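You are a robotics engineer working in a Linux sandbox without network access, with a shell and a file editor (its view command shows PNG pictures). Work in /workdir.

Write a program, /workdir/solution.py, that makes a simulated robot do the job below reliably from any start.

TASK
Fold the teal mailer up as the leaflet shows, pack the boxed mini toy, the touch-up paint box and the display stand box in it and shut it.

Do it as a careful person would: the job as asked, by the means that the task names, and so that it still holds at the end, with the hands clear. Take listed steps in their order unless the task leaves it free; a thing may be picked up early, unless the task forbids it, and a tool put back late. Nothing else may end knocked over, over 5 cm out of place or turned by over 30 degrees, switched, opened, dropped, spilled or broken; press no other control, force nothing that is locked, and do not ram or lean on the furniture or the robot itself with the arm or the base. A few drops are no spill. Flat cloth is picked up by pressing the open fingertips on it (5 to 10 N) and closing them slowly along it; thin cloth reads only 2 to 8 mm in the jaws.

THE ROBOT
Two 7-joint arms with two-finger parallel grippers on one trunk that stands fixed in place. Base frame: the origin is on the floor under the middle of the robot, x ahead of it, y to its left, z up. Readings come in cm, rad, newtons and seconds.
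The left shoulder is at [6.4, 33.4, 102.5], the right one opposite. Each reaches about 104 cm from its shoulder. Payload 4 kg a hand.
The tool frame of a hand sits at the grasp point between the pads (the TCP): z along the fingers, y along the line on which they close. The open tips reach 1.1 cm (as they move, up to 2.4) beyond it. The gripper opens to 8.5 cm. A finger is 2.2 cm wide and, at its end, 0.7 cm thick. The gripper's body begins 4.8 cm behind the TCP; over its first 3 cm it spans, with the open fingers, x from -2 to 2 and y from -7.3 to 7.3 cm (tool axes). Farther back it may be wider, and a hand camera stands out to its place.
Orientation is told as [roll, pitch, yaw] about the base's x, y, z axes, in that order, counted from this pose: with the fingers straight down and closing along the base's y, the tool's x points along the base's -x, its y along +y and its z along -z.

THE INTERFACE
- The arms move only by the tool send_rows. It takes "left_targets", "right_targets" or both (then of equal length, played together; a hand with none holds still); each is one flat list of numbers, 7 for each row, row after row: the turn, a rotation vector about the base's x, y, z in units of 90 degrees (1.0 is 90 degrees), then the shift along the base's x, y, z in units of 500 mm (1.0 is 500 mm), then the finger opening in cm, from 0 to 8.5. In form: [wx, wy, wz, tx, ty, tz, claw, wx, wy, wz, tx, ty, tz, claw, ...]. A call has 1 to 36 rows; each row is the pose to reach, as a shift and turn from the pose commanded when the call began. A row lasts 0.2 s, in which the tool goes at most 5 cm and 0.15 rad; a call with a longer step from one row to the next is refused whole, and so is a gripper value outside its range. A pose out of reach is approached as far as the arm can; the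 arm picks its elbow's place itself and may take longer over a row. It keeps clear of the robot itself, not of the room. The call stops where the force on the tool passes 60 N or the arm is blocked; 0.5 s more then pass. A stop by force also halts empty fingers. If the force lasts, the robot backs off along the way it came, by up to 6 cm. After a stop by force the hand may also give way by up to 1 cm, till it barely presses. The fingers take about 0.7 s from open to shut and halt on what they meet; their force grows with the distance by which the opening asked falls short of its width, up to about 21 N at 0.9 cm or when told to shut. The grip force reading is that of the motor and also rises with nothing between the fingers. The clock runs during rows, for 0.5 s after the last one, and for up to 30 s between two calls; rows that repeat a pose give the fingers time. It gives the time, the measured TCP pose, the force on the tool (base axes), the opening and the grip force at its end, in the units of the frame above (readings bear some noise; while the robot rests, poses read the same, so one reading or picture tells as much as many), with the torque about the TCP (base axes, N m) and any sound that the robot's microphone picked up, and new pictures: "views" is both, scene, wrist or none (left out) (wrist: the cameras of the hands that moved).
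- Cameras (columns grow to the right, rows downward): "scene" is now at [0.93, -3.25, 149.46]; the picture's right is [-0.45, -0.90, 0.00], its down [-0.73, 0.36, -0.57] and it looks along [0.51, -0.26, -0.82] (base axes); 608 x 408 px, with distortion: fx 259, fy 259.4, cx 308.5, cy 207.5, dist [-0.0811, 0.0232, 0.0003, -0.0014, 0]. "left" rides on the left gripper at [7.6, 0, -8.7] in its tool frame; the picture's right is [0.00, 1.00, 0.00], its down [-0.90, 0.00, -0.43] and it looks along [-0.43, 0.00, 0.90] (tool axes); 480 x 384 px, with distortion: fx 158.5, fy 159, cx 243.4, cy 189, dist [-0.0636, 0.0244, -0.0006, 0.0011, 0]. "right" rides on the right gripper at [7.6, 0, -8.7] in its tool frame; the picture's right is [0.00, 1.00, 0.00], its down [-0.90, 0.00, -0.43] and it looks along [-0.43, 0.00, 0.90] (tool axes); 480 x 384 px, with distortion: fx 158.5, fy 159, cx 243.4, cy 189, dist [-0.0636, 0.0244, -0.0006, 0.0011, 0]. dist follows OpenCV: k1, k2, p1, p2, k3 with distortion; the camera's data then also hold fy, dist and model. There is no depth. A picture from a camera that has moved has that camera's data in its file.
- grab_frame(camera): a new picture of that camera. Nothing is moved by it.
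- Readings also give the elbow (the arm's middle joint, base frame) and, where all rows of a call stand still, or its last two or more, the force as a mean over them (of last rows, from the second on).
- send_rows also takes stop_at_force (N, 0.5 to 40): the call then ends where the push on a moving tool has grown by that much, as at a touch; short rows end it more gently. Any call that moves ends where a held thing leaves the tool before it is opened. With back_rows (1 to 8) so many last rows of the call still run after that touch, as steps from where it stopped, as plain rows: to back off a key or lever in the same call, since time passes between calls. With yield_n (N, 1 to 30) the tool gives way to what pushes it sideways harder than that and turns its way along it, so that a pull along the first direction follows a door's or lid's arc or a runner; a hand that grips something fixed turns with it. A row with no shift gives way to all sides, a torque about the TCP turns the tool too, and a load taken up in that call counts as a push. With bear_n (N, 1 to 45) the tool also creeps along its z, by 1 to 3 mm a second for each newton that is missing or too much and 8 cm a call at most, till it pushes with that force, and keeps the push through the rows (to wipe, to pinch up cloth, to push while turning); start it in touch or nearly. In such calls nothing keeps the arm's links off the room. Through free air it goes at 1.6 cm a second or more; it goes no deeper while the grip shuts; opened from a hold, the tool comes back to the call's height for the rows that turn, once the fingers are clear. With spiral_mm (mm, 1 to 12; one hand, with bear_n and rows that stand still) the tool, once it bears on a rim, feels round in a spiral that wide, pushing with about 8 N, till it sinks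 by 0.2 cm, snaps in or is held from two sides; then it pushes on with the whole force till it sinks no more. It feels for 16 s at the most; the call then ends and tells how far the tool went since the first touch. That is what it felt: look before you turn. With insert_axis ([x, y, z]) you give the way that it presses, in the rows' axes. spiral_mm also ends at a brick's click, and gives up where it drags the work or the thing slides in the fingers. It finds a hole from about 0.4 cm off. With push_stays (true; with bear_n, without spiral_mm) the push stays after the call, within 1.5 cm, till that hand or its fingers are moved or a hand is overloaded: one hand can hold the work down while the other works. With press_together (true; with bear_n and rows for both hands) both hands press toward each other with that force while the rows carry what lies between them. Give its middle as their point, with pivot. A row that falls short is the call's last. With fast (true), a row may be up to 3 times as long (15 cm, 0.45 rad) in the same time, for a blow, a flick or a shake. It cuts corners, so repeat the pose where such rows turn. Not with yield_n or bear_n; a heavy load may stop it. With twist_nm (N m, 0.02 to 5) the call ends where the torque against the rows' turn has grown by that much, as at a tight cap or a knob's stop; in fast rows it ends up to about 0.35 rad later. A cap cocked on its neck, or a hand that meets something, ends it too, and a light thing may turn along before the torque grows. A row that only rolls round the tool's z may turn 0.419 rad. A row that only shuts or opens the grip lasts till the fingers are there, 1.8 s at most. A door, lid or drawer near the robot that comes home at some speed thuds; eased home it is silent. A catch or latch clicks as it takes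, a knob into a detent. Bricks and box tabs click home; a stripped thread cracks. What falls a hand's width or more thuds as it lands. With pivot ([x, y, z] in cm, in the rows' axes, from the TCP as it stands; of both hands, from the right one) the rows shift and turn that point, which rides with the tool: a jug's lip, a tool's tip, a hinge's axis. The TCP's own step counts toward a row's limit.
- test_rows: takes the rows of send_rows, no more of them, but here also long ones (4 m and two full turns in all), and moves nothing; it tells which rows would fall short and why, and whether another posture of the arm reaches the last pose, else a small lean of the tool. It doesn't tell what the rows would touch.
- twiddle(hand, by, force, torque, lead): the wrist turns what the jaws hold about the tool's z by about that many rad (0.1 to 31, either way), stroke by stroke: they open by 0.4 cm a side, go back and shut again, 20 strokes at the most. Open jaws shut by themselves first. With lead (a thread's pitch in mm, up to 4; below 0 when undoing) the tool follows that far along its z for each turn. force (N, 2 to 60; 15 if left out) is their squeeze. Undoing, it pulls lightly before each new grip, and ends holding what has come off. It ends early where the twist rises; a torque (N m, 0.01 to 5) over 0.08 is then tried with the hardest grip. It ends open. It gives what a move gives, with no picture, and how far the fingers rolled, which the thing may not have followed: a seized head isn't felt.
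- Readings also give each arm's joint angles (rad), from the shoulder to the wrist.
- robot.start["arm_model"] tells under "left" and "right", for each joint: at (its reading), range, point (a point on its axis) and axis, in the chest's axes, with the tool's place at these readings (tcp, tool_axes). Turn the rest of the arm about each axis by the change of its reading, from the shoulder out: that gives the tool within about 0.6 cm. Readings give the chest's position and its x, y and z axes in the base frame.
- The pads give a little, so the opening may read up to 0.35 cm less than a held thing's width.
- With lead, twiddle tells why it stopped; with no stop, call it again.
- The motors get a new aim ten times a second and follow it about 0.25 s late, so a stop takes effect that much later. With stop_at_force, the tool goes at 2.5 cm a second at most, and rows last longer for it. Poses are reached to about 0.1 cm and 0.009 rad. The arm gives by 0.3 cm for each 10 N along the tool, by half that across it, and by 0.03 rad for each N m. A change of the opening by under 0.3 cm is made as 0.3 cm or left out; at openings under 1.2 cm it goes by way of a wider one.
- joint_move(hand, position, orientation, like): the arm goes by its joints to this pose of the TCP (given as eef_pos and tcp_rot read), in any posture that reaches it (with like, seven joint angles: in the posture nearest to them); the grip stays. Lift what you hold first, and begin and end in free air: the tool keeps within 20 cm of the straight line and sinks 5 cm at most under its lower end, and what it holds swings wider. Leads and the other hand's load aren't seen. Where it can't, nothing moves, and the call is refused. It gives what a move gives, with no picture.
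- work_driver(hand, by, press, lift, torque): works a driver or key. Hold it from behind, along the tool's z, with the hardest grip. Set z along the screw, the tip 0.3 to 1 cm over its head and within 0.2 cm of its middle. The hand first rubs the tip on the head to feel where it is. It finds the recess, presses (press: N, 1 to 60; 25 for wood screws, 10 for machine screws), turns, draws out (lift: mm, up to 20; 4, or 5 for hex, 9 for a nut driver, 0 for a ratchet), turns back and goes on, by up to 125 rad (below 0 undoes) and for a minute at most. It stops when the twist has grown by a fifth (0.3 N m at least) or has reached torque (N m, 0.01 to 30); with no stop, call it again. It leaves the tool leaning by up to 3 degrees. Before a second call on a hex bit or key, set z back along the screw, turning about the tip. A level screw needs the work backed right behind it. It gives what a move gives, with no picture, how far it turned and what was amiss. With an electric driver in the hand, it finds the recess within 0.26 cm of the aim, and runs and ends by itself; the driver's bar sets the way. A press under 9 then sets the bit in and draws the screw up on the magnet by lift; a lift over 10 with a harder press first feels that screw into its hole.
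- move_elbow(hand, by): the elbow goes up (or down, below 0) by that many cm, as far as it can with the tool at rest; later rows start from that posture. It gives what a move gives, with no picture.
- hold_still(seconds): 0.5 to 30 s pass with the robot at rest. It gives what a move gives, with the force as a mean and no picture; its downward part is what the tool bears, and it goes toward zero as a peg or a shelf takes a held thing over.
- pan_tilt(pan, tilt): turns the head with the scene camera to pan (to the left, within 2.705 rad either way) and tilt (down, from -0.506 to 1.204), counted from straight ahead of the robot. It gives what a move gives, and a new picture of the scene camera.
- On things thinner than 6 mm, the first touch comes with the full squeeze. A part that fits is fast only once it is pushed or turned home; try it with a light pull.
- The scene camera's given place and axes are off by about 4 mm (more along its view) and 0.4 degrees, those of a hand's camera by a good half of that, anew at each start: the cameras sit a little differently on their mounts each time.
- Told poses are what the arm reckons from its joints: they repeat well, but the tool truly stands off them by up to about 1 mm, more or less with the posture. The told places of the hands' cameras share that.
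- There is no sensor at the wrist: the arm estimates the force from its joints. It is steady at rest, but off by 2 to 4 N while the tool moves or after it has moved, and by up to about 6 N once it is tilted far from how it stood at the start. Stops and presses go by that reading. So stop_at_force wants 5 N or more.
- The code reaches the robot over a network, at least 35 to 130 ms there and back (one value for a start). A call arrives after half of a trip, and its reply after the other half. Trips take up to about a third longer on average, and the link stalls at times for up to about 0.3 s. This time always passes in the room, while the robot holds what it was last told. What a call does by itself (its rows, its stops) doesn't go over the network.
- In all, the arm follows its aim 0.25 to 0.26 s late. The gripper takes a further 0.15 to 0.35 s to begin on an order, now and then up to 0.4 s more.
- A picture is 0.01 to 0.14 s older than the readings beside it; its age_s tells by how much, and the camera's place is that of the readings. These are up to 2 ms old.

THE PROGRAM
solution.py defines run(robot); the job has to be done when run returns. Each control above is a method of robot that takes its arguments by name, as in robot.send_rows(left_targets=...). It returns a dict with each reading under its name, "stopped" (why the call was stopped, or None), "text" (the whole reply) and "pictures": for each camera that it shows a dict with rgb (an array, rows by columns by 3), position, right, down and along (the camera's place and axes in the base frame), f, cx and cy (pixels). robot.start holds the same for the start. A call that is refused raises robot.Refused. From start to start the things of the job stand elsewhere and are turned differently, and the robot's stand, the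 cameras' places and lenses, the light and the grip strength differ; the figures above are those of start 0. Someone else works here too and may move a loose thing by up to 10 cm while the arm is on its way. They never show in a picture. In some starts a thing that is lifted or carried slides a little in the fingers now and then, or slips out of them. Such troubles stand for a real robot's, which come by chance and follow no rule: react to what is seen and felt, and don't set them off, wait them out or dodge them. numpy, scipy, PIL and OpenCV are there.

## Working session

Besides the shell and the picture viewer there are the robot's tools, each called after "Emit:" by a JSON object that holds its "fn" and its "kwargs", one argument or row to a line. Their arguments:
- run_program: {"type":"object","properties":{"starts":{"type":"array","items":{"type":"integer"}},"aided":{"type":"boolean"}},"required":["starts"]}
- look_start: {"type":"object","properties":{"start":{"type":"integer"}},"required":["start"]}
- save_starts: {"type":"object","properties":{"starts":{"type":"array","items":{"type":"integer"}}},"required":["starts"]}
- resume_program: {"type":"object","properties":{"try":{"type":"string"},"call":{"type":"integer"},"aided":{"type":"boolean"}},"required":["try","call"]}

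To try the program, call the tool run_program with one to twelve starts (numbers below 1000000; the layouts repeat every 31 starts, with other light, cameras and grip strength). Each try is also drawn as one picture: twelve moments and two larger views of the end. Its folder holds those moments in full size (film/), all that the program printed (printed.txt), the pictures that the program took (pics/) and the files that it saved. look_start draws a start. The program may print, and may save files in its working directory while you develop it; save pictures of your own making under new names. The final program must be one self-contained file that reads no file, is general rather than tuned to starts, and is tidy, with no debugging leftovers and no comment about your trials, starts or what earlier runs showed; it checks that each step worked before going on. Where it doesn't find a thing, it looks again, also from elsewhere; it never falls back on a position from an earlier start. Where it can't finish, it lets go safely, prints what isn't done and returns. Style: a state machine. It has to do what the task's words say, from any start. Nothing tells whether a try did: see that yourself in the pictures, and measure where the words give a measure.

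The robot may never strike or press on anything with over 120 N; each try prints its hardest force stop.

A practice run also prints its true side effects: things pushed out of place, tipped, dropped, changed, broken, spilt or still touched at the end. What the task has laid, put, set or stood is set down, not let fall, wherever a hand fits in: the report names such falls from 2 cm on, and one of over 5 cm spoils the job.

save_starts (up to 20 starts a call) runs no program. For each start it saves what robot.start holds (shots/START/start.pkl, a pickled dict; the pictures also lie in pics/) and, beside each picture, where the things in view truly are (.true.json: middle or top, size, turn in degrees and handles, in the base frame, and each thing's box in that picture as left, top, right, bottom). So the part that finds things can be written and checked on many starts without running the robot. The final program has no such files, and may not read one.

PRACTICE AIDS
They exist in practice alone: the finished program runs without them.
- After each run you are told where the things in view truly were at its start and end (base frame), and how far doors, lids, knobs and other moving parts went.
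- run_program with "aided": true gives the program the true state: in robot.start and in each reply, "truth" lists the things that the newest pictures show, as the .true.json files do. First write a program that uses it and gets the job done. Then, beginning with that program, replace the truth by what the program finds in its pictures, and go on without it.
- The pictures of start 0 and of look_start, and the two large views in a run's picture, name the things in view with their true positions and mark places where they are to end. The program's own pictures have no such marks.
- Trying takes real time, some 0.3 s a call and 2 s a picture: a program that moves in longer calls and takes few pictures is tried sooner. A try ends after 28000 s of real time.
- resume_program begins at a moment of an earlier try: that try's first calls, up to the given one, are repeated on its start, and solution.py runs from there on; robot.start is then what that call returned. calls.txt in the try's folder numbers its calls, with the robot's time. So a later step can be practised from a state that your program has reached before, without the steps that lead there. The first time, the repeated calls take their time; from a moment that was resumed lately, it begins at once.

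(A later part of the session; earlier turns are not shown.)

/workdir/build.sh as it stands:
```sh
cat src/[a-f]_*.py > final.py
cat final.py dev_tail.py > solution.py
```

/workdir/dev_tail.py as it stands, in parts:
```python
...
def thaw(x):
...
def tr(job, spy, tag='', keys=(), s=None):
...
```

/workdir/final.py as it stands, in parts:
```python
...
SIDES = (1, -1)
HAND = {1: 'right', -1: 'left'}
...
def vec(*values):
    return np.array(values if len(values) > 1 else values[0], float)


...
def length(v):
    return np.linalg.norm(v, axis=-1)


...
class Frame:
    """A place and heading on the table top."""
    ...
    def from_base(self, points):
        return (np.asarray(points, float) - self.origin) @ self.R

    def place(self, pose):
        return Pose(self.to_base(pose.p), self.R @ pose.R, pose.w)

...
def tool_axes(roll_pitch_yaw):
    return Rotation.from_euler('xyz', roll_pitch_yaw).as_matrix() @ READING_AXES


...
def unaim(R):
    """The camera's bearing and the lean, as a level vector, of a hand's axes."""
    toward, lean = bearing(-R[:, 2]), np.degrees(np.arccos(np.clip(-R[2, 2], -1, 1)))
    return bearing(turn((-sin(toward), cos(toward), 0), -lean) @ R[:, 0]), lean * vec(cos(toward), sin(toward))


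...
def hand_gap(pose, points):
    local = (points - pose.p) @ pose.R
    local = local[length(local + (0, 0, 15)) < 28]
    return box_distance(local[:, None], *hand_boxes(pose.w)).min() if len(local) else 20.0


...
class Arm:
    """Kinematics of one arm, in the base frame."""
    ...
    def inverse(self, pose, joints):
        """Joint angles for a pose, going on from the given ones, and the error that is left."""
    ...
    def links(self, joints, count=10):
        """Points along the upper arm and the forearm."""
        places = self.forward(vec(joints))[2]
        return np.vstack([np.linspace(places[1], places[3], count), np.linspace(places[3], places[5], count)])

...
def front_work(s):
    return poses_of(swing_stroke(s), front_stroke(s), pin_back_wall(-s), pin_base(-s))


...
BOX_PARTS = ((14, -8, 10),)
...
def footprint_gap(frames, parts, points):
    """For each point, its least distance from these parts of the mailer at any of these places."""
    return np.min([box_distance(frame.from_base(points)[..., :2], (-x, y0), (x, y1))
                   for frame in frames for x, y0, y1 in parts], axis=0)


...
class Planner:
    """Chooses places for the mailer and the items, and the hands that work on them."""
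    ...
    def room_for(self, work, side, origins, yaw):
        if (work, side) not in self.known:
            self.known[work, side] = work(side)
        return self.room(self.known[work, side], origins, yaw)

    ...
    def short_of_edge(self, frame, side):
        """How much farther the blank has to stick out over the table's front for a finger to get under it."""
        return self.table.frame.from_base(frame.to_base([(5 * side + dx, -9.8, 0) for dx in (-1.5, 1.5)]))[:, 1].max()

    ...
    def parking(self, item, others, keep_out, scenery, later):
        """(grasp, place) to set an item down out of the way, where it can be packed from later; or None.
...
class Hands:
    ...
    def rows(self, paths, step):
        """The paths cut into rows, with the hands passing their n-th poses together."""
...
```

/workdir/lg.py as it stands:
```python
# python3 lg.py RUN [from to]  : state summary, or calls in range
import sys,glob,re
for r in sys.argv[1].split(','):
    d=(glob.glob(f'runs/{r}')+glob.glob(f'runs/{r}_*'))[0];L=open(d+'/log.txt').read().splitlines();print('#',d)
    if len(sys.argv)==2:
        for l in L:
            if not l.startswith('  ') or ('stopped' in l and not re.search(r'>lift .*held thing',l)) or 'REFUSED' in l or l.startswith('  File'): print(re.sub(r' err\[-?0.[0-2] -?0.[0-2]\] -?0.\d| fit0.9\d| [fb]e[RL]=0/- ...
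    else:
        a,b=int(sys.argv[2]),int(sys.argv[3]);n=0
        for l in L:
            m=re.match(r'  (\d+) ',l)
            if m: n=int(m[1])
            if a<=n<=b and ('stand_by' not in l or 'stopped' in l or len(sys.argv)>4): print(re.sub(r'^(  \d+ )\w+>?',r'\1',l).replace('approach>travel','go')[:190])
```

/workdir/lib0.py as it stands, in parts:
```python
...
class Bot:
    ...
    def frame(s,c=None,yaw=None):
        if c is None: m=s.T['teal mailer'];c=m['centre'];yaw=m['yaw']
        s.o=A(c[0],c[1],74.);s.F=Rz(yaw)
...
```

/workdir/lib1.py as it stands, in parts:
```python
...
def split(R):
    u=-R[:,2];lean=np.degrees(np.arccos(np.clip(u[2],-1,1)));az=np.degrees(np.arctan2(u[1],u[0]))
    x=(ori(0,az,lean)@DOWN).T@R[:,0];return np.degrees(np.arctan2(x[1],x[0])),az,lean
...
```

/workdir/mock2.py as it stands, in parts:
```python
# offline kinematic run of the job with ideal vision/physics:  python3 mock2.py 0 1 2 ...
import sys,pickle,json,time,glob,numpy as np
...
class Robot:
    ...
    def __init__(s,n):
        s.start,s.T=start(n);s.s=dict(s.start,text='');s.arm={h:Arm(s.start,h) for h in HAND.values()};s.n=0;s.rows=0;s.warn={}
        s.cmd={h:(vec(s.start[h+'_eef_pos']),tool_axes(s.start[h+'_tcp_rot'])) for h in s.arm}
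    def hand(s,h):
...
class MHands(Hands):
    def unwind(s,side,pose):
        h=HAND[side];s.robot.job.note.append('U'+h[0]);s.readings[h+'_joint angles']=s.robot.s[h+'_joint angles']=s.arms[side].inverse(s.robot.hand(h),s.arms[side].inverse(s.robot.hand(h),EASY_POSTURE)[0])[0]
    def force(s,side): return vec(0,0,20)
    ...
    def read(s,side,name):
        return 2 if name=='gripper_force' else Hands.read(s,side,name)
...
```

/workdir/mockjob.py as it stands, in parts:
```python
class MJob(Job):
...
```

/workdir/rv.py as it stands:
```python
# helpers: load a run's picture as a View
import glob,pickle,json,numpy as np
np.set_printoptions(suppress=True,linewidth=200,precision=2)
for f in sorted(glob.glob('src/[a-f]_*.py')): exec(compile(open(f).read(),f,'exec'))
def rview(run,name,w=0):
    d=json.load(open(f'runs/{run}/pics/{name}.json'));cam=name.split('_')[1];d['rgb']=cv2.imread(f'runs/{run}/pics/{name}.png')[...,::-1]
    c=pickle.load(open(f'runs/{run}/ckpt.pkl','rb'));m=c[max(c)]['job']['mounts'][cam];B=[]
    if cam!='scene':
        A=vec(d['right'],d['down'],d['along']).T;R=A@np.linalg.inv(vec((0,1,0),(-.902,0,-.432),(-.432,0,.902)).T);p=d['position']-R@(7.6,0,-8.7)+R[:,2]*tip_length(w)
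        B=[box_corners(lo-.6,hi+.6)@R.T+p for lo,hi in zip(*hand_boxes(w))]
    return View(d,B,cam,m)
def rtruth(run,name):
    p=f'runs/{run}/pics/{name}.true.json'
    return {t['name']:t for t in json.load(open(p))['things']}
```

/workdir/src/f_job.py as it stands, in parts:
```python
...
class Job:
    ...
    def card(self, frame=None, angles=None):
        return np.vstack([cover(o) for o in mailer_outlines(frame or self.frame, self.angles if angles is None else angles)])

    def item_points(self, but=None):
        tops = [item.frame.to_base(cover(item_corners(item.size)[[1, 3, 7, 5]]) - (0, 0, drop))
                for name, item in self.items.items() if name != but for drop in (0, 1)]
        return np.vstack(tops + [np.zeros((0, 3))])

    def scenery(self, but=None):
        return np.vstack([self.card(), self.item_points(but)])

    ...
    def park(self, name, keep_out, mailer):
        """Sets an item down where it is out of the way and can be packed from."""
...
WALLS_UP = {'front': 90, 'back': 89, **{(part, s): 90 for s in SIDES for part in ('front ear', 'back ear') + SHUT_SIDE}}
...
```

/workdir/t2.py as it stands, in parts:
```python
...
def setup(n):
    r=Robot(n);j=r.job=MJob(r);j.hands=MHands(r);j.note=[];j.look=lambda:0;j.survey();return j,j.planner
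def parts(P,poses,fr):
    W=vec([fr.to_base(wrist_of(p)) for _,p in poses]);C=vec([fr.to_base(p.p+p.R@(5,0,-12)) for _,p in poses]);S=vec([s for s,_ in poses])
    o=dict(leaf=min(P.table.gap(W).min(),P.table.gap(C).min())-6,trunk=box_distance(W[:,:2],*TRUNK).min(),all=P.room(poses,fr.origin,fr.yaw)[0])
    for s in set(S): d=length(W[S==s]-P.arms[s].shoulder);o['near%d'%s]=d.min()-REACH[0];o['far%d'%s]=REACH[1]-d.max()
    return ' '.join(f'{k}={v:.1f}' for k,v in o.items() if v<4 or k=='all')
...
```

```bash
cd /workdir && python3 lg.py 057_start13 196 222 all; echo; python3 lg.py 057_start5 104 150 all
```

```text
# runs/057_start13
  196 lift r1 p[8.6 1.0 10.0] F[1 1 -1] w0.00
  197 release_front_wall l10 p[-3.8 -6.3 9.9] F[0 -2 1] w4.48
  198 look>stand_by>travel r12 p[18.8 -11.5 17.0] F[0 1 -0] w0.00
  199 look>stand_by>travel l15 p[-21.6 4.3 17.0] F[0 -2 -0] w0.00
== side walls 174-202 t468 M(54.7 -4.2 -72) err[0.0 0.0] 0.9 fit0.97 wR=3/0 wL=1/1
  206 park>pick>travel r33 p[17.0 30.3 5.3] F[0 1 -0] w4.84
  208 park>pick r7 p[19.4 32.7 1.2] F[2 -0 1] w4.84
  209 park>pick>clasp>grip r5 p[19.5 32.7 1.1] F[0 0 1] w4.56
  210 park>pick>clasp>grip r5 p[19.5 32.7 1.1] F[-1 -0 0] w4.17
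  211 park>pick>clasp>grip r5 p[19.5 32.7 1.1] F[0 -0 -0] w3.84
  212 park>pick>clasp>grip r5 p[19.5 32.7 1.1] F[0 -0 -0] w3.61
  213 park>pick>clasp>grip r5 p[19.4 32.7 1.1] F[-0 -1 1] w3.89
  214 park>pick>clasp>grip r5 p[19.5 32.7 1.1] F[-0 -1 1] w3.61
  215 park>pick r4 p[19.5 32.7 4.4] F[0 0 0] w3.61
  216 park>carry>travel r23 p[6.4 16.6 4.4] F[2 1 0] w3.61 heard: thud, thud
  217 park>put_down r6 p[6.4 16.6 1.1] F[-0 1 3] w3.61
  218 park>put_down>grip r6 p[6.4 16.5 1.0] F[1 1 -0] w5.68
  219 park>put_down r4 p[6.4 16.5 4.0] F[-0 1 0] w5.68
== pack 202-219 t507 M(54.7 -4.2 -72) err[-1.9 25.1] -44.1 tilt130 fit0.98 flap=0/-25 wR=3/0 wL=0/1 mini[-0.4 -0.2]-1 paint[0.1 0.1]-1 stand[0.1 -0.0]0
  220 look>stand_by>travel r28 p[18.6 -11.8 17.0] F[0 0 1] w0.00

# runs/057_start5
  104 look>stand_by>travel l15 p[-21.4 5.4 17.0] F[-1 -1 -1] w0.00
== ears 88-107 t278 M(54.7 -10.6 -74) err[-0.1 0.1] -0.2 fit0.93 front=73/70 back=84/83 feR=102/93 beR=85/83 beL=0/-23
  108 pin>go r10 p[18.4 0.6 10.0] F[2 2 -2] w6.52
  110 pin>go r4 p[18.4 0.6 1.3] F[2 2 -1] w6.52
  111 pin>press r4 p[18.4 0.5 0.7] F[2 -2 30] w6.55
  112 stroke>go l10 p[-20.7 5.6 16.6] F[1 -1 -1] w0.00 stopped in row 2 (right hand): the held thing left the tool; the commanded pose is now the measured one
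  113 stroke>go l8 p[-16.0 12.0 3.2] F[-0 -1 -2] w0.00
  114 stroke l23 p[-6.0 3.3 3.9] F[-2 1 -1] w0.00
  115 stroke>wait r0 p[18.3 0.6 0.8] F[3 0 2] w6.52 l0 p[-6.1 3.3 3.9] F[-1 1 -1] w0.00
  116 stroke l10 p[-15.0 2.9 3.5] F[-1 0 -2] w0.00
  117 stroke>go l12 p[-13.4 -11.3 2.8] F[-1 -0 -2] w0.00
  118 stroke l16 p[-6.1 -3.6 2.8] F[-1 -0 -1] w0.00
  119 stroke>wait r0 p[18.3 0.7 0.8] F[3 1 2] w6.52 l0 p[-6.1 -3.6 2.8] F[-1 -0 -0] w0.00
  120 stroke l6 p[-15.0 -3.3 2.8] F[0 -0 -0] w0.00
  121 lift r2 p[18.3 0.5 6.6] F[1 0 -1] w6.52
!! ears 121 Trouble('a hand fell short of its goal')
== ears 107-121 t321 M(54.7 -10.6 -74) err[-0.8 -3.4] 11.8 fit0.93 front=73/85 back=84 feL=85/2 beL=85/83
  122 let_go>grip r6 p[18.3 0.5 6.6] F[2 -0 -0] w8.53
  123 let_go r4 p[20.6 -1.5 11.7] F[3 -0 -3] w8.53
  124 let_go>lift r1 p[20.6 -1.4 13.0] F[2 1 -2] w8.53
  125 let_go>grip l6 p[-15.0 -3.2 2.8] F[0 -0 0] w2.48
  126 let_go l5 p[-15.5 -3.1 8.8] F[-0 -1 -1] w2.48
  127 let_go>lift l2 p[-15.5 -3.2 12.9] F[-1 0 -1] w2.48
  128 look>stand_by>travel r10 p[17.6 -13.1 17.0] F[3 1 -1] w0.00
  129 look>stand_by>travel l8 p[-21.0 6.4 16.9] F[-1 -1 -3] w0.00
  133 bring_in_reach>carry_mailer>make_way l18 p[-47.9 -16.3 26.9] F[1 0 -2] w0.00
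  134 bring_in_reach>carry_mailer>hold_front_wall>go r13 p[3.6 -6.4 11.4] F[2 1 -1] w4.46
  136 bring_in_reach>carry_mailer>hold_front_wall>go r3 p[3.7 -6.4 8.4] F[-1 2 -1] w4.46
  137 bring_in_reach>carry_mailer>hold_front_wall r6 p[3.6 -6.2 4.0] F[1 2 0] w0.29
  138 bring_in_reach>carry_mailer>hold_front_wall>grip r5 p[3.7 -6.2 4.0] F[1 1 -0] w0.29
  139 bring_in_reach>carry_mailer r6 p[5.1 -9.8 4.0] F[-0 1 0] w0.29
  140 bring_in_reach>carry_mailer>release_front_wall r10 p[3.7 -6.4 10.0] F[-0 0 -1] w4.46
  141 bring_in_reach>carry_mailer>look>stand_by>travel r13 p[17.7 -13.0 17.0] F[3 2 -2] w0.00
  142 bring_in_reach>carry_mailer>look>stand_by>travel l18 p[-21.0 6.2 16.9] F[-1 0 -2] w0.00
  146 square_back_wall>pin>go r12 p[18.4 0.7 9.9] F[1 2 -2] w6.55
  148 square_back_wall>pin>go r4 p[18.4 0.7 1.3] F[2 1 -2] w6.55
  149 square_back_wall>pin>press r4 p[18.4 0.6 0.7] F[1 -3 31] w6.59
  150 square_back_wall>stroke>go l8 p[-12.6 13.2 16.3] F[-1 -1 -0] w0.00
```

```bash
cd /workdir && cat vt4.py t4.py mv.py; ls runs/057_start5 runs/057_start5/pics | head -60 | tr '\n' ' '; sed -n 216,217p runs/057_start13/calls.txt | cut -c1-300
```

```text
# refit of the mailer at state ends of saved runs: python3 vt4.py STATE RUN...
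exec(open('rv.py').read())
import sys,re,os
def thaw(x):
    if isinstance(x,tuple) and x and isinstance(x[0],str) and x[0]=='#F': return Frame(*x[1:])
    return x
def cases(run,states):
    G=[int(l.split()[0]) for l in open(f'runs/{run}/calls.txt') if 'grab_frame' in l];P=sorted((f[:-4] for f in os.listdir(f'runs/{run}/pics') if f.endswith('.png') and not f.startswith('000')),key=lambda f:int(f.split('_')[0]))
    assert len(G)==len(P),(len(G),len(P));pic=dict(zip(G,P));C=pickle.load(open(f'runs/{run}/ckpt.pkl','rb'))
    for l in open(f'runs/{run}/log.txt'):
        m=re.match(r'== (.*?) (\d+)-(\d+) .*err\[(\S+) (\S+)\] (\S+)',l)
        if m and m[1] in states and int(m[3]) in C and all(int(m[3])-i in pic for i in range(3)):
            n=int(m[3]);j=C[n]['job'];fr=thaw(j['frame']);true=fr.moved(-float(m[4]),-float(m[5]),-float(m[6]))
            yield m[1],n,[rview(run,pic[n-i]) for i in (2,1,0)],fr,j,true,l
def err(f,t): return np.r_[t.from_base(f.origin)[:2],f.yaw-t.yaw]
if __name__=='__main__':
  for run in sys.argv[2:]:
    for st,n,V,fr,j,true,l in cases(run,sys.argv[1].split(',')):
        if len(j['locked'])<2: continue
        ang=dict(j['angles'],front=90,back=89);loose=[k for k in j['loose'] if k not in('back','front')]
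        M=mailer_matches(V,fr,ang,j['table'][1]['leaflet'],9,2);f,a=fr,ang
        for _ in range(2): f,a=fit_mailer(M,f,a,loose)
        print(run,st,n,err(fr,true),'->',err(f,true),{k:round(a[k]) for k in loose},'per view',*[err(fit_mailer([m],f,a)[0],true) for m in M])
exec(open('rv.py').read())
import sys
run=sys.argv[1];names=sys.argv[2:5];call=int(sys.argv[5])
c=pickle.load(open(f'runs/{run}/ckpt.pkl','rb'));m=c[call]['job'];fr=Frame(*m['frame'][1:]);ang=m['angles'];print(ang)
V=[rview(run,n) for n in names];ims=[]
for v in V:
    w=v.mailer_weights(None,True);px=v.project(fr.to_base(box_corners((-14,-10,0),(14,10,24))));lo=np.clip(px.min(0),0,None).astype(int);hi=np.minimum(px.max(0),w.shape[::-1]).astype(int);z=420/max(hi-lo)
    row=[]
    for im in (v.rgb,np.dstack([(w+1)*127]*3)):
        im=cv2.resize(im[lo[1]:hi[1],lo[0]:hi[0]].astype(np.uint8),None,fx=z,fy=z,interpolation=cv2.INTER_CUBIC);im=np.ascontiguousarray(im)
        for o in mailer_outlines(fr,ang): cv2.polylines(im,[(((v.project(o)-lo+.5)*z-.5)*16).astype(np.int32)],True,(255,0,0),1,cv2.LINE_AA,4)
        p=np.zeros((421,421,3),np.uint8);p[:im.shape[0],:im.shape[1]]=im;row.append(p)
    ims.append(np.vstack(row))
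cv2.imwrite('v.png',np.hstack(ims)[...,::-1])
# python3 mv.py RUN name name ... [z=ZOOM] [c=x0,y0,x1,y1] -> v.png
import sys,glob
from PIL import Image
a=[x for x in sys.argv[2:] if '=' not in x];o=dict(x.split('=') for x in sys.argv[2:] if '=' in x);z=float(o.get('z',1))
d=glob.glob('runs/'+sys.argv[1]+'*')[0];ims=[Image.open(glob.glob(f'{d}/pics/{n}*.png')[0]) for n in a]
if 'c' in o: ims=[m.crop(eval(o['c'])) for m in ims]
ims=[m.resize((int(m.width*z),int(m.height*z)),Image.LANCZOS) for m in ims];n=int(o.get('n',2 if len(ims)==4 else 3));w=max(m.width for m in ims);h=max(m.height for m in ims)
out=Image.new('RGB',(w*min(n,len(ims)),h*(-(-len(ims)//n))))
for i,m in enumerate(ims): out.paste(m,(w*(i%n),h*(i//n)))
out.save('v.png')
runs/057_start5: calls.txt ckpt.pkl film film.png joints.pkl log.txt pics printed.txt solution.py  runs/057_start5/pics: 000_left.json 000_left.png 000_right.json 000_right.png 000_scene.json 000_scene.png 001_scene.json 001_scene.png 002_right.json 002_right.png 003_left.json 003_left.png 009_scene.json 009_scene.png 010_right.json 010_right.png 011_left.json 011_left.png 014_right.json 014_right.png 020_scene.json 020_scene.png 021_right.json 021_right.png 022_left.json 022_left.png 025_scene.json 025_scene.png 034_scene.json 034_scene.png 035_right.json 035_right.png 036_left.json 036_left.png 039_scene.json 039_scene.png 057_scene.json 057_scene.png 058_right.json 058_right.png 059_left.json 059_left.png 061_scene.json 061_scene.png 074_scene.json 074_scene.png 075_right.json 075_right.png 216 501.5 s send_rows
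217 504.2 s send_rows
```

```bash
cd /workdir && cat rv.py; cat > pc.py <<'E'
# python3 pc.py RUN CALL : overlay of the look whose last picture is call CALL (ckpt) -> v.png
import sys,os
run=sys.argv[1];n=int(sys.argv[2])
G=[int(l.split()[0]) for l in open(f'runs/{run}/calls.txt') if 'grab_frame' in l];P=sorted((f[:-4] for f in os.listdir(f'runs/{run}/pics') if f.endswith('.png') and not f.startswith('000')),key=lambda f:int(f.split('_')[0]))
pic=dict(zip(G,P));names=[pic[n-i] for i in (2,1,0)];print(names);os.system(f'python3 t4.py {run} {" ".join(names)} {n}')
E
python3 pc.py 057_start5 132
```

```text
# helpers: load a run's picture as a View
import glob,pickle,json,numpy as np
np.set_printoptions(suppress=True,linewidth=200,precision=2)
for f in sorted(glob.glob('src/[a-f]_*.py')): exec(compile(open(f).read(),f,'exec'))
def rview(run,name,w=0):
    d=json.load(open(f'runs/{run}/pics/{name}.json'));cam=name.split('_')[1];d['rgb']=cv2.imread(f'runs/{run}/pics/{name}.png')[...,::-1]
    c=pickle.load(open(f'runs/{run}/ckpt.pkl','rb'));m=c[max(c)]['job']['mounts'][cam];B=[]
    if cam!='scene':
        A=vec(d['right'],d['down'],d['along']).T;R=A@np.linalg.inv(vec((0,1,0),(-.902,0,-.432),(-.432,0,.902)).T);p=d['position']-R@(7.6,0,-8.7)+R[:,2]*tip_length(w)
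        B=[box_corners(lo-.6,hi+.6)@R.T+p for lo,hi in zip(*hand_boxes(w))]
    return View(d,B,cam,m)
def rtruth(run,name):
    p=f'runs/{run}/pics/{name}.true.json'
    return {t['name']:t for t in json.load(open(p))['things']}
{'lid': 0, 'back': np.float64(80.14087536462617), 'rocked': 0, 'front': np.float64(87.68367184224866), ('back ear', 1): np.float64(85.3557100593002), ('front ear', 1): np.float64(101.6632641920802), ('back ear', -1): np.float64(92.30774971750333), ('front ear', -1): np.float64(86.74954194324802)}
['156_scene', '157_right', '158_left']
```

View /workdir/v.png

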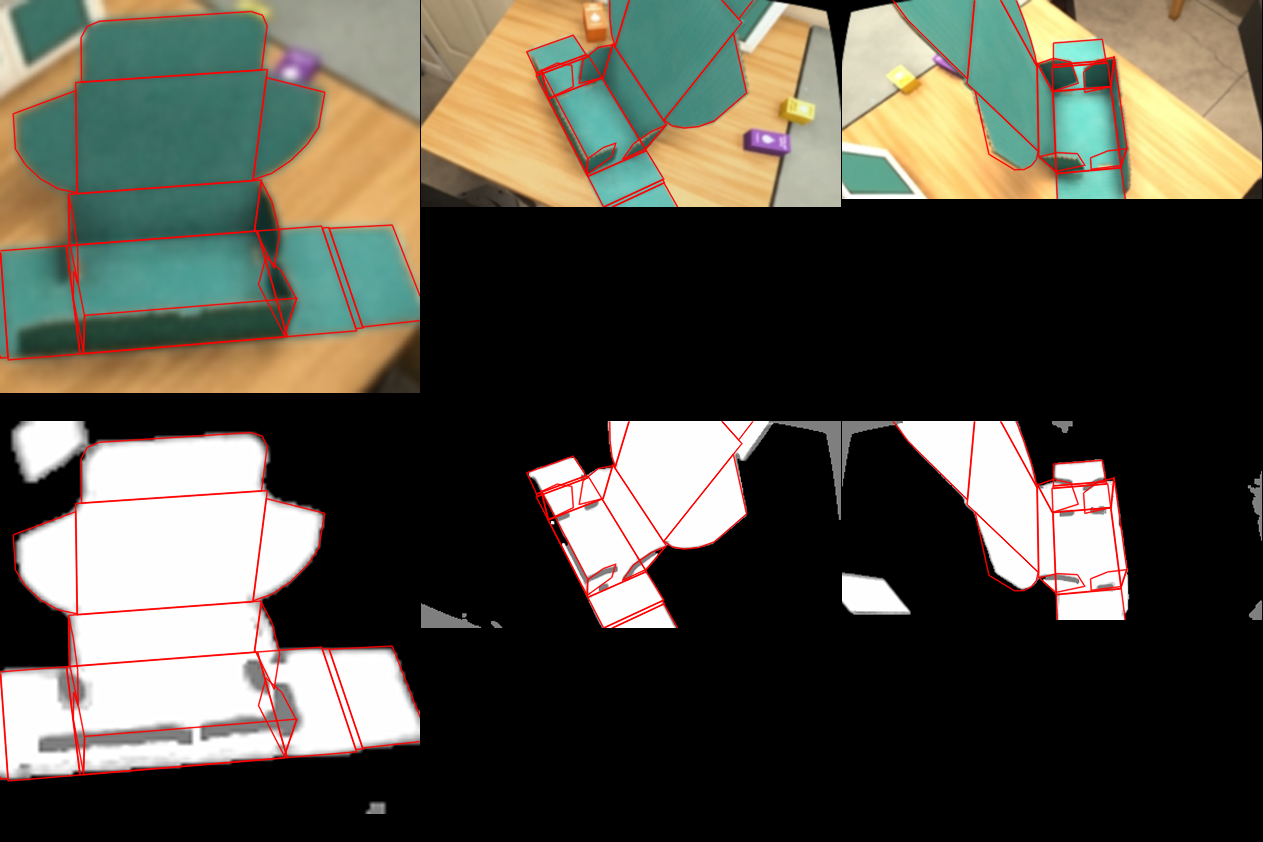

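```bash
cd /workdir && cat > ck.py <<'E'
# helpers: load(run, call) -> Job at a checkpoint, on the kinematic mock
exec(open('mock2.py').read().split("if __name__")[0])
_t=open('dev_tail.py').read();exec(_t[_t.index('def thaw'):_t.index('def tr(')])
def load(run,call):
    m=pickle.load(open(f'runs/{run}/ckpt.pkl','rb'))[call];r=Robot(int(run.split('start')[1])%31);r.start={**r.start,**m['start']};r.arm={h:Arm(r.start,h) for h in HAND.values()}
    j=r.job=MJob(r);j.hands=MHands(r);j.note=[];j.__dict__.update(thaw(m['job']));j.hands.sent=thaw(m['sent']);j.hands.readings=dict(m['readings']);r.s=dict(m['readings'],text='',stopped=None)
    r.cmd={h:(vec(r.s[h+'_eef_pos']),tool_axes(r.s[h+'_tcp_rot'])) for h in r.arm};j.planner=Planner(j.hands.arms,j.table);j.true=dict(j.items);j.places=[];return j
E
cat > t7.py <<'E'
exec(open('ck.py').read())
j=load('057_start13',202);name='display stand box';it=j.items[name];print(j.angles)
later=np.vstack([j.card(j.frame,WALLS_UP),j.item_points(name)])
g,pl=j.planner.parking(it,[v for k,v in j.items.items() if k!=name],lambda p:footprint_gap([j.frame],BOX_PARTS,p),j.scenery(name),later)
P=pl.place(g.pose);print(j.frame.from_base(pl.origin),unaim(j.frame.R.T@P.R),hand_gap(P,j.card()),unaim(j.frame.R.T@it.frame.R@g.pose.R))
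mv=j.hands.move
def spy(paths,*a,**k):
    if j.carried:
        q=j.hands.read(1,'joint angles')
        for p in j.hands.rows(paths,3.5)[1]:
            q=j.hands.arms[1].inverse(p,q)[0];L=j.hands.arms[1].links(q);print(j.frame.from_base(p.p),'%.0f'%unaim(j.frame.R.T@p.R)[0],unaim(j.frame.R.T@p.R)[1],'gap %.1f'%hand_gap(p,j.card()),'arm %.1f'%length(L[:,None]-j.card()).min(),j.frame.from_base(L[-1]))
    return mv(paths,*a,**k)
j.hands.move=spy;j.park(name,lambda p:footprint_gap([j.frame],BOX_PARTS,p),j.frame)
E
OMP_NUM_THREADS=1 python3 t7.py
```

```text
{'lid': 0, 'back': 90, 'rocked': 0, 'front': 90, ('back ear', 1): 90, ('front ear', 1): 90, ('back ear', -1): 90, ('front ear', -1): 90, ('outer', -1): 90, ('top', -1): 90, ('inner', -1): 90, ('wing', 1): np.float64(2.582749024689166), ('wing', -1): np.float64(0.5761571415829757), ('outer', 1): 90, ('top', 1): 90, ('inner', 1): 90}Traceback (most recent call last):
  File "/workdir/t7.py", line 5, in <module>
    P=pl.place(g.pose);print(j.frame.from_base(pl.origin),unaim(j.frame.R.T@P.R),hand_gap(P,j.card()),unaim(j.frame.R.T@it.frame.R@g.pose.R))
      ^^^^^^^^
AttributeError: 'NoneType' object has no attribute 'place'
```

```bash
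cd /workdir && sed -i "s/^j=load('057_start13',202);name='display stand box';/j=load('057_start13',202);name='display stand box';print({k:(v.frame.origin,v.frame.yaw) for k,v in j.items.items()});j.items[name]=j.true[name]=j.items[name]._replace(frame=Frame(91.7,-12.6,61));/" t7.py && OMP_NUM_THREADS=1 python3 t7.py
```

```text
{'boxed mini toy': (array([53.6, 30. , 74. ]), np.float64(9.286076943176914)), 'display stand box': (array([ 92. , -12.4,  74. ]), np.float64(56.98175970801262)), 'touch-up paint box': (array([ 81.2, -13.7,  74. ]), np.float64(102.72047210389071))}
{'lid': 0, 'back': 90, 'rocked': 0, 'front': 90, ('back ear', 1): 90, ('front ear', 1): 90, ('back ear', -1): 90, ('front ear', -1): 90, ('outer', -1): 90, ('top', -1): 90, ('inner', -1): 90, ('wing', 1): np.float64(2.582749024689166), ('wing', -1): np.float64(0.5761571415829757), ('outer', 1): 90, ('top', 1): 90, ('inner', 1): 90}
[ 3.7 17.4  0. ] (np.float64(167.21273741269255), array([ 46.8, -10.6])) 2.4932518764995613 (np.float64(43.095080780819245), array([-35.1, -32.8]))
[19.4 32.6  4.3] 43 [-35.1 -32.8] gap 3.4 arm 5.4 [ 1.3 15.6 26.6]
[19.4 32.6  4.3] 43 [-35.1 -32.8] gap 3.4 arm 5.5 [ 1.3 15.7 26.6]
[18.7 32.   4.3] 48 [-31.5 -32.2] gap 3.4 arm 6.5 [ 2.2 15.1 27.9]
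[18.1 31.3  4.3] 54 [-28.1 -31.3] gap 3.9 arm 7.7 [ 3.2 14.7 29.1]
[17.4 30.7  4.3] 59 [-24.8 -30. ] gap 4.6 arm 8.7 [ 4.1 14.5 30.2]
[16.7 30.1  4.3] 64 [-21.3 -29.4] gap 5.2 arm 9.6 [ 5.2 14.1 31.2]
[16.1 29.4  4.3] 69 [-17.9 -28.5] gap 6.0 arm 10.3 [ 6.3 13.8 32.1]
[15.4 28.8  4.3] 74 [-14.6 -27.3] gap 6.6 arm 11.1 [ 7.4 13.7 32.9]
[14.8 28.2  4.3] 79 [-11.1 -26.6] gap 6.6 arm 11.8 [ 8.6 13.3 33.5]
[14.1 27.5  4.3] 85 [ -7.7 -25.7] gap 6.5 arm 12.6 [ 9.9 13.1 34. ]
[13.5 26.9  4.3] 90 [ -4.4 -24.5] gap 6.3 arm 13.4 [11.1 13.1 34.5]
[12.8 26.3  4.3] 95 [ -0.9 -23.9] gap 5.9 arm 14.1 [12.4 12.8 34.8]
[12.2 25.6  4.3] 100 [  2.6 -22.9] gap 5.8 arm 14.7 [13.7 12.6 35. ]
[11.5 25.   4.3] 105 [  5.9 -21.7] gap 6.0 arm 15.4 [14.9 12.7 35.1]
[10.9 24.4  4.3] 110 [  9.4 -21.1] gap 6.2 arm 15.9 [16.2 12.4 35. ]
[10.2 23.7  4.3] 115 [ 12.8 -20.2] gap 6.5 arm 16.5 [17.5 12.3 34.8]
[ 9.5 23.1  4.3] 121 [ 16.1 -18.9] gap 6.1 arm 17.1 [18.7 12.4 34.5]
[ 8.9 22.5  4.3] 126 [ 19.6 -18.3] gap 5.6 arm 17.6 [19.9 12.2 34. ]
[ 8.2 21.8  4.3] 131 [ 23.  -17.4] gap 5.3 arm 18.1 [21.1 12.1 33.5]
[ 7.6 21.2  4.3] 136 [ 26.3 -16.2] gap 5.0 arm 18.7 [22.2 12.3 32.9]
[ 6.9 20.6  4.3] 141 [ 29.8 -15.6] gap 4.7 arm 19.2 [23.3 12.  32. ]
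[ 6.3 20.   4.3] 146 [ 33.2 -14.7] gap 4.5 arm 19.7 [24.4 12.  31.1]
[ 5.6 19.3  4.3] 152 [ 36.6 -13.4] gap 4.0 arm 19.7 [25.3 12.1 30.2]
[ 5.  18.7  4.3] 157 [ 40.  -12.8] gap 3.4 arm 19.4 [26.3 11.9 29. ]
[ 4.3 18.1  4.3] 162 [ 43.5 -11.9] gap 2.9 arm 19.2 [27.1 11.8 27.8]
[ 3.7 17.4  4.3] 167 [ 46.8 -10.6] gap 2.6 arm 19.0 [27.8 12.  26.6]
[ 3.7 17.4  4.3] 167 [ 46.8 -10.6] gap 2.6 arm 19.0 [27.8 12.  26.6]
```

```bash
cd /workdir && python3 lg.py 057_start11 84 116 all | cut -c1-170; for r in 20 22; do python3 lg.py 057_start$r | grep -A1 '^!!'; done
```

```text
# runs/057_start11
  85 pin>go r11 p[3.0 3.0 10.0] F[2 -1 1] w4.03
  87 pin>go r4 p[3.1 3.0 1.4] F[1 0 2] w4.03
  88 pin>press r2 p[3.1 2.9 0.9] F[1 1 14] w4.07
  89 drag r8 p[9.0 2.4 0.8] F[-7 0 17] w4.03
  90 drag>lift r2 p[9.5 2.4 4.3] F[-0 1 -2] w4.03
  91 look>stand_by>travel r15 p[17.4 -13.5 17.1] F[-0 2 2] w0.00
  92 look>stand_by>travel l3 p[-20.9 6.6 17.0] F[0 1 -1] w0.00
== overhang 84-95 t216 M(37.0 -37.9 -107) err[0.1 -0.0] 0.3 fit0.98
  96 pin>go r16 p[4.0 10.2 10.0] F[1 -0 0] w0.00
  98 pin>go r4 p[4.0 10.2 0.8] F[0 1 2] w0.00
  99 pin>press r4 p[4.0 10.2 0.4] F[0 1 42] w0.00
  100 stroke>go l27 p[-5.0 -15.1 1.9] F[0 -1 -1] w0.00
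!! back crease 100 Trouble('a hand fell short of its goal')
== back crease 95-100 t235 M(37.0 -37.9 -107) err[0.1 -0.0] 0.3 fit0.98 back=0/-0
  101 let_go>grip l6 p[-5.1 -15.1 2.0] F[0 -0 -1] w2.48
  102 let_go l4 p[-5.0 -16.6 5.4] F[-0 0 -3] w2.48
  103 look>stand_by>travel r19 p[17.2 -13.9 17.0] F[-1 0 0] w0.00
  104 look>stand_by>travel>make_way r12 p[5.1 -2.6 27.1] F[0 -3 -0] w0.00
   REFUSED recover>look>stand_by>travel>make_way>unwind it found no way there; nothing moved
  105 look>stand_by>travel l18 p[-21.4 5.0 17.1] F[-2 2 -2] w0.00
  109 pin>go>make_way r6 p[-2.1 0.6 27.0] F[1 -2 1] w0.00
  110 pin>go r14 p[4.0 10.2 9.9] F[0 -1 2] w0.00
  112 pin>go r4 p[4.0 10.2 0.8] F[-0 1 0] w0.00
  113 pin>press r4 p[4.1 10.1 0.3] F[0 0 42] w0.00
  114 stroke>go l19 p[-5.1 -15.0 2.0] F[0 0 -2] w0.00
!! back crease 114 Trouble('a hand fell short of its goal')
== back crease 108-114 t270 M(36.8 -37.9 -107) err[0.2 0.1] -0.0 fit0.98 back=-0/-0
  115 let_go>grip l6 p[-5.1 -15.0 2.0] F[1 -0 -2] w2.48
  116 let_go l5 p[-5.1 -16.7 5.6] F[-0 1 -2] w2.48
!! clear the way 11 Trouble('the display stand box is gone')
== clear the way 8-11 M(54.7 9.5 -81) mini[-0.1 0.2]1 paint[0.2 0.2]5
--
!! back crease 46 Trouble('a hand fell short of its goal')
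== back crease 36-46 M(50.6 7.2 -77) err[-0.5 -0.5] -2.0 tilt31 back=30/31
!! back wall 128 Trouble('a hand fell short of its goal')
== back wall 118-128 M(55.4 -1.7 -74) err[0.4 1.6] -3.7 front=86/83 back=90/92
--
!! pack 247 Trouble('the display stand box is gone')
== pack 241-247 M(54.2 -1.6 -67) err[0.1 0.1] 2.0 wR=3/0 wL=1/1 mini[-0.0 0.1]-2 paint[0.7 0.3]2
```

```bash
cd /workdir && python3 lg.py 057_start20 8 12 all | cut -c1-170; python3 lg.py 057_start20 40 50 all | cut -c1-170;  python3 lg.py 057_start22 118 130 all | cut -c1-190; python3 - <<'E'
import pickle,numpy as np
np.set_printoptions(precision=2,suppress=True)
for r,ns in (('11',(99,100,114,127)),('20',(44,45,46)),('22',(126,127,128))):
    for n,h,q in pickle.load(open(f'runs/057_start{r}/joints.pkl','rb')):
        if n in ns: print(r,n,h,q)
E
for r in 0 5 11 12 13 20 22 23 24 25; do echo $r $(grep '^== back wall' runs/057_start$r/log.txt | grep -o 'back=[0-9/]*'); done
```

```text
# runs/057_start20
  9 park>pick>travel r15 p[16.7 14.2 5.8] F[0 3 0] w5.84
!! clear the way 11 Trouble('the display stand box is gone')
== clear the way 8-11 t23 M(54.7 9.5 -81) err[-0.1 0.1] 0.2 fit0.97 mini[-0.1 0.2]1 paint[0.2 0.2]5
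  12 let_go>grip r6 p[16.7 14.2 5.8] F[-0 2 0] w8.33
# runs/057_start20
  40 pin>press r4 p[4.0 10.2 0.4] F[5 -4 27] w0.00
  41 stroke>go l17 p[-5.0 -15.1 -3.3] F[0 -0 -0] w0.00
  42 stroke l24 p[-5.0 -1.3 15.5] F[-1 -1 0] w0.00
  43 stroke>wait r0 p[4.0 10.2 0.4] F[5 -3 27] w0.00 l0 p[-5.0 -1.3 15.5] F[-0 -0 0] w0.00
  44 stroke l14 p[-5.0 -16.1 5.4] F[-1 -0 -2] w0.00
  45 lift r3 p[4.2 9.8 8.0] F[-1 1 0] w0.00
  46 look>settle>go l24 p[-2.9 2.6 14.0] F[-1 -0 -2] w0.00 Q[-0.5 1.8 -2.2 1.9 -1.5 -1.6 3.1]
!! back crease 46 Trouble('a hand fell short of its goal')
== back crease 36-46 t92 M(50.6 7.2 -77) err[-0.5 -0.5] -2.0 tilt31 fit0.98 back=30/31
  47 let_go>grip r6 p[4.2 9.8 8.0] F[-1 2 1] w2.48
  48 let_go r5 p[7.6 9.8 12.9] F[-0 3 -0] w2.48
  49 let_go>lift r1 p[7.6 9.8 13.0] F[0 3 -1] w2.48
  50 look>settle>go r20 p[2.9 3.7 5.7] F[-0 2 1] w0.00
# runs/057_start22
  119 pin>go r9 p[18.4 0.7 10.0] F[0 -1 -0] w6.57
  121 pin>go r4 p[18.5 0.6 1.3] F[-0 0 0] w6.57
  122 pin>press r4 p[18.5 0.6 0.7] F[1 -7 29] w6.57
  123 stroke>go l8 p[-21.7 3.5 16.9] F[-2 -2 -1] w0.00 stopped in row 2 (right hand): the held thing left the tool; the commanded pose is now the measured one
  124 stroke>go l7 p[-12.7 9.5 16.8] F[-1 0 -2] w0.00
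  125 stroke l21 p[-2.9 2.1 3.1] F[-3 2 16] w0.00
  126 stroke>wait r0 p[18.5 0.8 0.8] F[0 -1 4] w6.44 l0 p[-2.9 1.8 2.6] F[-2 1 10] w0.00
  127 stroke l20 p[-12.7 13.1 16.4] F[-2 -3 1] w0.00
  128 lift r2 p[18.5 0.7 6.5] F[0 -1 0] w6.40
!! back wall 128 Trouble('a hand fell short of its goal')
== back wall 118-128 t304 M(55.4 -1.7 -74) err[0.4 1.6] -3.7 fit0.94 front=86/83 back=90/92 feR=0/-10 beR=0/-24 beL=0/-24
  129 let_go>grip r6 p[18.5 0.7 6.6] F[2 -1 1] w8.52
  130 let_go r5 p[20.7 -1.3 11.8] F[-1 1 -0] w8.52
11 99 right [-1.07  0.95 -0.53  1.83 -0.22  0.7   0.59]
11 100 left [ 1.33  0.98 -0.3   1.33  0.9   0.9  -1.8 ]
11 114 left [ 1.34  0.98 -0.29  1.33  0.88  0.89 -1.78]
11 127 left [ 1.35  0.98 -0.27  1.33  0.87  0.88 -1.78]
20 44 left [ 0.91  0.53 -0.26  2.29 -1.93 -0.59  0.67]
20 45 right [ 0.22  1.02 -0.23  1.09 -0.49  1.03  0.14]
20 46 left [-0.48  1.8  -2.25  1.91 -1.53 -1.62  3.07]
22 126 right [-0.46  1.02 -0.71  1.7   0.26  0.37  1.02]
22 126 left [ 0.02  0.98 -0.56  1.45  0.04  0.7   0.93]
22 127 left [-0.29  0.79 -0.66  1.37  0.02  0.88  1.11]
22 128 right [-0.48  0.92 -0.77  1.69  0.22  0.48  1.  ]
0 back=90/90
5 back=91/90
11
12 back=87/86 back=90/89
13 back=91/89
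20 back=93/92
22 back=89/88 back=90/92
23 back=88/87 back=93/92
24 back=87/87 back=93/92
25 back=89/88 back=93/92
```

```bash
cd /workdir && cat > t8.py <<'E'
exec(open('t2.py').read().split("if __name__=='__main__':\n    j,P")[0])
import sys
for n in sys.argv[1:]:
    j,P=setup(int(n));print(n,P.table.frame.origin,P.table.frame.yaw,j.frame.origin,j.frame.yaw)
    for dy in (-10,0,10,20,30,40):
      for side in SIDES:
        R=[]
        for slide in range(-30,31,2):
            st=Frame(j.frame.x,j.frame.y,j.frame.yaw+dy);sh=P.table.frame.R@(slide,-P.short_of_edge(st,side)-.6,0);fr=Frame(st.x+sh[0],st.y+sh[1],st.yaw)
            R.append((P.room_for(front_work,side,fr.origin,fr.yaw)[0],slide,fr))
        r,sl,fr=max(R,key=lambda x:x[0]);print(dy,side,sl,fr.origin[:2],parts(P,front_work(side),fr))
E
OMP_NUM_THREADS=1 python3 t8.py 11 5
```

```text
11 [30.7 -8.  74. ] -90.0 [ 44.8 -46.8  74. ] -102.0
-10 1 -30 [ 40.5 -16.8] trunk=-2.5 all=-2.5 near1=-2.0
-10 -1 -8 [ 36.7 -38.8] trunk=-1.2 all=-1.2
0 1 -30 [ 40.4 -16.8] trunk=-3.2 all=-6.9 near1=-6.9
0 -1 -12 [ 38.3 -34.8] trunk=-0.4 all=-1.7
10 1 4 [ 40.  -50.8] all=-3.6 near1=-3.6 far-1=-3.3
10 -1 -18 [ 39.6 -28.8] trunk=-1.3 all=-1.3
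20 1 4 [ 38.9 -50.8] all=0.9 near1=1.3 far-1=0.9
20 -1 -22 [ 40.3 -24.8] trunk=-0.1 all=-1.9
30 1 4 [ 37.4 -50.8] all=4.7
30 -1 -28 [ 40.5 -18.8] trunk=-0.9 all=-1.7
40 1 2 [ 35.7 -48.8] all=4.5
40 -1 -30 [ 40.4 -16.8] trunk=1.8 all=-3.5
5 [23.3 -2.1 74. ] -45.0 [ 57.5 -13.7  74. ] -84.0
-10 1 10 [ 59.3 -26. ] all=-2.4 near1=-1.4 far-1=-2.4
-10 -1 -2 [ 45.5 -22.9] trunk=2.6 all=2.6
0 1 12 [ 61.2 -26.9] all=-0.1 near1=1.0 far-1=-0.1
0 -1 -4 [ 45.5 -20.1] trunk=1.9 all=1.3
10 1 12 [ 61.6 -26.6] all=3.8 near1=3.8
10 -1 -8 [ 44.  -15.9] trunk=0.5 all=0.3
20 1 12 [ 61.7 -26.5] all=7.6
20 -1 -12 [ 42.4 -11.9] trunk=0.0 all=-0.8
30 1 12 [ 61.5 -26.6] all=11.2
30 -1 -18 [39.2 -6.5] trunk=-1.2 all=-1.2
40 1 6 [ 56.9 -22.8] all=11.2
40 -1 -24 [35.8 -1.4] trunk=-1.8 all=-1.8
```

```bash
cd /workdir && for r in 0 20 22 23 25; do echo "#$r"; python3 lg.py 057_start$r | grep -E '^== (survey|clear|pack)|^!! (clear|pack)' | sed 's/ w[RL]=[-0-9/]*//g;s/Trouble//' | cut -c1-150; done
```

```text
#0
== survey 0-9 M(60.1 -27.0 -29) mini[-0.4 -0.1]0 paint[0.7 0.1]-9 stand[0.4 -0.1]-4
== clear the way 9-30 M(60.1 -26.9 -29) paint[0.8 0.1]-10 stand[0.5 -0.1]-5 mini[-0.2 -0.2]-3
== clear the way 30-48 M(60.1 -26.9 -29) stand[0.1 0.0]-12 mini[-0.2 -0.2]-3 paint[1.0 -0.2]-0
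!! clear the way 50 ('the display stand box is not where it seemed to be')
== clear the way 48-50 M(60.1 -26.9 -29) mini[-0.2 -0.2]-3 paint[1.0 -0.2]-0 stand[0.0 -0.1]1
== pack 246-256 M(52.8 -16.7 -75) mini[-0.3 -0.2]-2 paint[0.3 0.1]1
== pack 256-275 M(52.9 -16.6 -75) err[-0.1 0.3] 0.2 mini[-0.4 -0.1]-2 paint[0.4 0.1]0 stand[-0.1 0.1]0
== pack 275-306 M(52.9 -16.7 -75) err[-0.0 0.3] 0.2 mini[-0.3 -0.1]-2 paint[0.4 0.2]2 stand@[4.9 0.5 1.1]3
== pack 306-333 M(52.9 -16.7 -75) err[0.1 0.3] 0.1 mini[-0.3 -0.1]-2 stand@[5.0 0.4 1.1]3 paint@[-4.8 0.5 1.2]-2
== pack 333-357 M(52.9 -16.6 -75) err[0.0 0.3] 0.4 paint@[-4.9 0.5 1.2]-2 stand@[5.0 0.4 1.1]3 mini@[0.0 0.5 1.6]1
== pack 357-361 M(52.9 -16.6 -75) err[-0.0 0.3] 0.5 mini@[0.0 0.5 1.6]1 paint@[-4.9 0.5 1.2]-2 stand@[5.0 0.4 1.1]3
#20
== survey 0-8 M(54.7 9.5 -81) mini[-0.1 0.2]1 paint[0.2 0.2]5 stand[4.1 23.1]-37
!! clear the way 11 ('the display stand box is gone')
== clear the way 8-11 M(54.7 9.5 -81) mini[-0.1 0.2]1 paint[0.2 0.2]5
== clear the way 18-25 M(54.7 9.5 -81) mini[-0.2 0.2]0 paint[0.3 0.1]3 stand[0.4 -0.9]4
== pack 212-236 M(53.7 1.1 -77) mini[-0.1 0.5]-0 paint[0.2 0.2]3 stand@[4.9 0.7 1.1]7
== pack 236-261 M(53.8 1.1 -77) mini[-0.1 0.5]1 stand@[4.7 0.6 1.1]7 paint@[-5.0 0.5 1.2]-2
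== pack 261-283 M(53.7 1.1 -77) paint@[-4.9 0.4 1.2]-2 stand@[4.8 0.6 1.1]7 mini@[0.0 0.1 1.6]1
== pack 283-287 M(53.7 1.1 -77) mini@[0.0 0.1 1.6]1 paint@[-4.9 0.4 1.2]-2 stand@[4.8 0.6 1.1]7
#22
== survey 0-8 M(52.0 4.5 -50) mini[-0.1 0.0]-1 paint[0.1 -0.1]2 stand[0.4 0.0]5
== clear the way 8-32 M(52.0 4.5 -50) paint[0.2 -0.2]3 stand[0.4 -0.1]3 mini[-0.1 0.1]-2
== clear the way 32-48 M(52.0 4.4 -50) stand[0.4 -0.0]5 mini[-0.0 0.1]-2 paint[-0.0 0.1]-0
!! pack 247 ('the display stand box is gone')
== pack 241-247 M(54.2 -1.6 -67) err[0.1 0.1] 2.0 mini[-0.0 0.1]-2 paint[0.7 0.3]2
== pack 254-272 M(54.3 -1.6 -67) err[0.1 0.1] 2.1 mini[-0.0 0.1]-2 paint[0.7 0.3]2 stand[0.0 -0.2]0
== pack 272-297 M(54.2 -1.6 -67) err[0.1 0.1] 2.2 mini[-0.0 0.1]-1 paint[0.2 -0.0]2 stand@[4.9 0.6 1.1]7
== pack 297-322 M(54.2 -1.6 -67) err[0.2 0.1] 2.2 mini[-0.0 0.1]-2 stand@[4.9 0.6 1.1]7 paint@[-4.8 -0.1 1.2]1
== pack 322-344 M(54.2 -1.6 -67) err[0.1 0.1] 2.2 paint@[-5.2 -0.1 1.2]0 stand@[4.9 0.6 1.1]7 mini@[0.2 0.2 1.6]2
== pack 344-348 M(54.2 -1.6 -67) err[0.1 0.1] 2.2 mini@[0.2 0.2 1.6]2 paint@[-5.2 -0.1 1.2]0 stand@[4.9 0.6 1.1]7
#23
== survey 0-8 M(53.6 -14.3 -63) mini[-0.1 -0.1]-0 paint[0.9 -0.0]-1 stand[0.4 -0.1]3
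== clear the way 8-27 M(53.6 -14.4 -63) mini[-0.1 -0.1]-0 paint[0.9 -0.0]-1 stand[0.7 -0.3]1
!! clear the way 29 ('the touch-up paint box is not where it seemed to be')
== clear the way 27-29 M(53.6 -14.4 -63) mini[-0.1 -0.1]-0 stand[0.7 -0.3]1 paint[-0.2 -0.3]1
!! clear the way 38 ('the touch-up paint box is not where it seemed to be')
== clear the way 36-38 M(53.6 -14.3 -63) mini[-0.1 -0.1]-0 stand[0.7 -0.3]1 paint[0.2 -0.1]-0
== pack 244-268 M(52.2 -12.8 -70) err[0.0 0.3] -0.2 mini[-0.1 -0.1]-1 paint[0.2 -0.1]-0 stand@[5.0 0.5 1.1]4
== pack 268-279 M(52.1 -12.8 -70) mini[-0.2 -0.1]1 stand@[5.0 0.5 1.1]4
== pack 279-295 M(52.1 -12.8 -70) mini[-0.2 -0.1]-0 paint[0.1 0.0]-0 stand@[5.0 0.5 1.1]4
== pack 295-322 M(52.2 -12.7 -70) mini[-0.1 -0.0]0 stand@[5.0 0.4 1.1]4 paint@[-4.8 0.5 1.2]-2
!! pack 328 ('the boxed mini toy is not where it seemed to be')
== pack 322-328 M(52.1 -12.7 -70) mini[-0.4 0.9]-36 paint@[-4.8 0.5 1.2]-2 stand@[5.0 0.4 1.1]4
!! pack 340 ('the boxed mini toy is not where it seemed to be')
== pack 335-340 M(52.1 -12.7 -70) mini[-0.0 -0.1]-0 paint@[-4.8 0.5 1.2]-2 stand@[5.0 0.4 1.1]4
== pack 347-368 M(52.2 -12.7 -70) paint@[-4.8 0.5 1.2]-2 stand@[5.0 0.4 1.1]4 mini@[0.1 0.3 1.6]0
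== pack 368-372 M(52.1 -12.7 -70) mini@[0.1 0.3 1.6]0 paint@[-4.8 0.5 1.2]-2 stand@[5.0 0.4 1.1]4
#25
== survey 0-8 M(56.4 -13.0 -40) mini[-0.1 -0.4]0 paint[0.6 0.2]3 stand[0.4 -0.1]-3
== clear the way 8-24 M(56.4 -13.0 -40) mini[-0.1 -0.4]2 paint[0.6 0.1]4 stand[0.4 -0.2]-0
== clear the way 24-44 M(56.4 -13.0 -40) mini[-0.1 -0.5]0 stand[0.4 -0.2]-0 paint[0.1 -0.3]1
== pack 235-261 M(53.8 -7.1 -72) mini[-0.0 -0.3]3 paint[0.1 -0.1]-2 stand@[4.9 0.3 1.1]5
!! pack 267 ('the touch-up paint box is not where it seemed to be')
== pack 261-267 M(53.8 -7.1 -72) mini[-0.0 -0.3]3 paint[0.1 0.2]-0 stand@[4.9 0.3 1.1]5
== pack 274-298 M(53.8 -7.1 -72) mini[-0.1 -0.4]4 stand@[5.1 0.4 1.1]5 paint@[-4.7 0.3 1.2]-1
== pack 298-322 M(53.8 -7.0 -72) paint@[-4.9 0.3 1.2]-1 stand@[5.2 0.3 1.1]5 mini@[0.3 0.1 1.6]0
== pack 322-326 M(53.8 -7.0 -72) mini@[0.3 0.1 1.6]0 paint@[-4.9 0.3 1.2]-1 stand@[5.2 0.3 1.1]5
```

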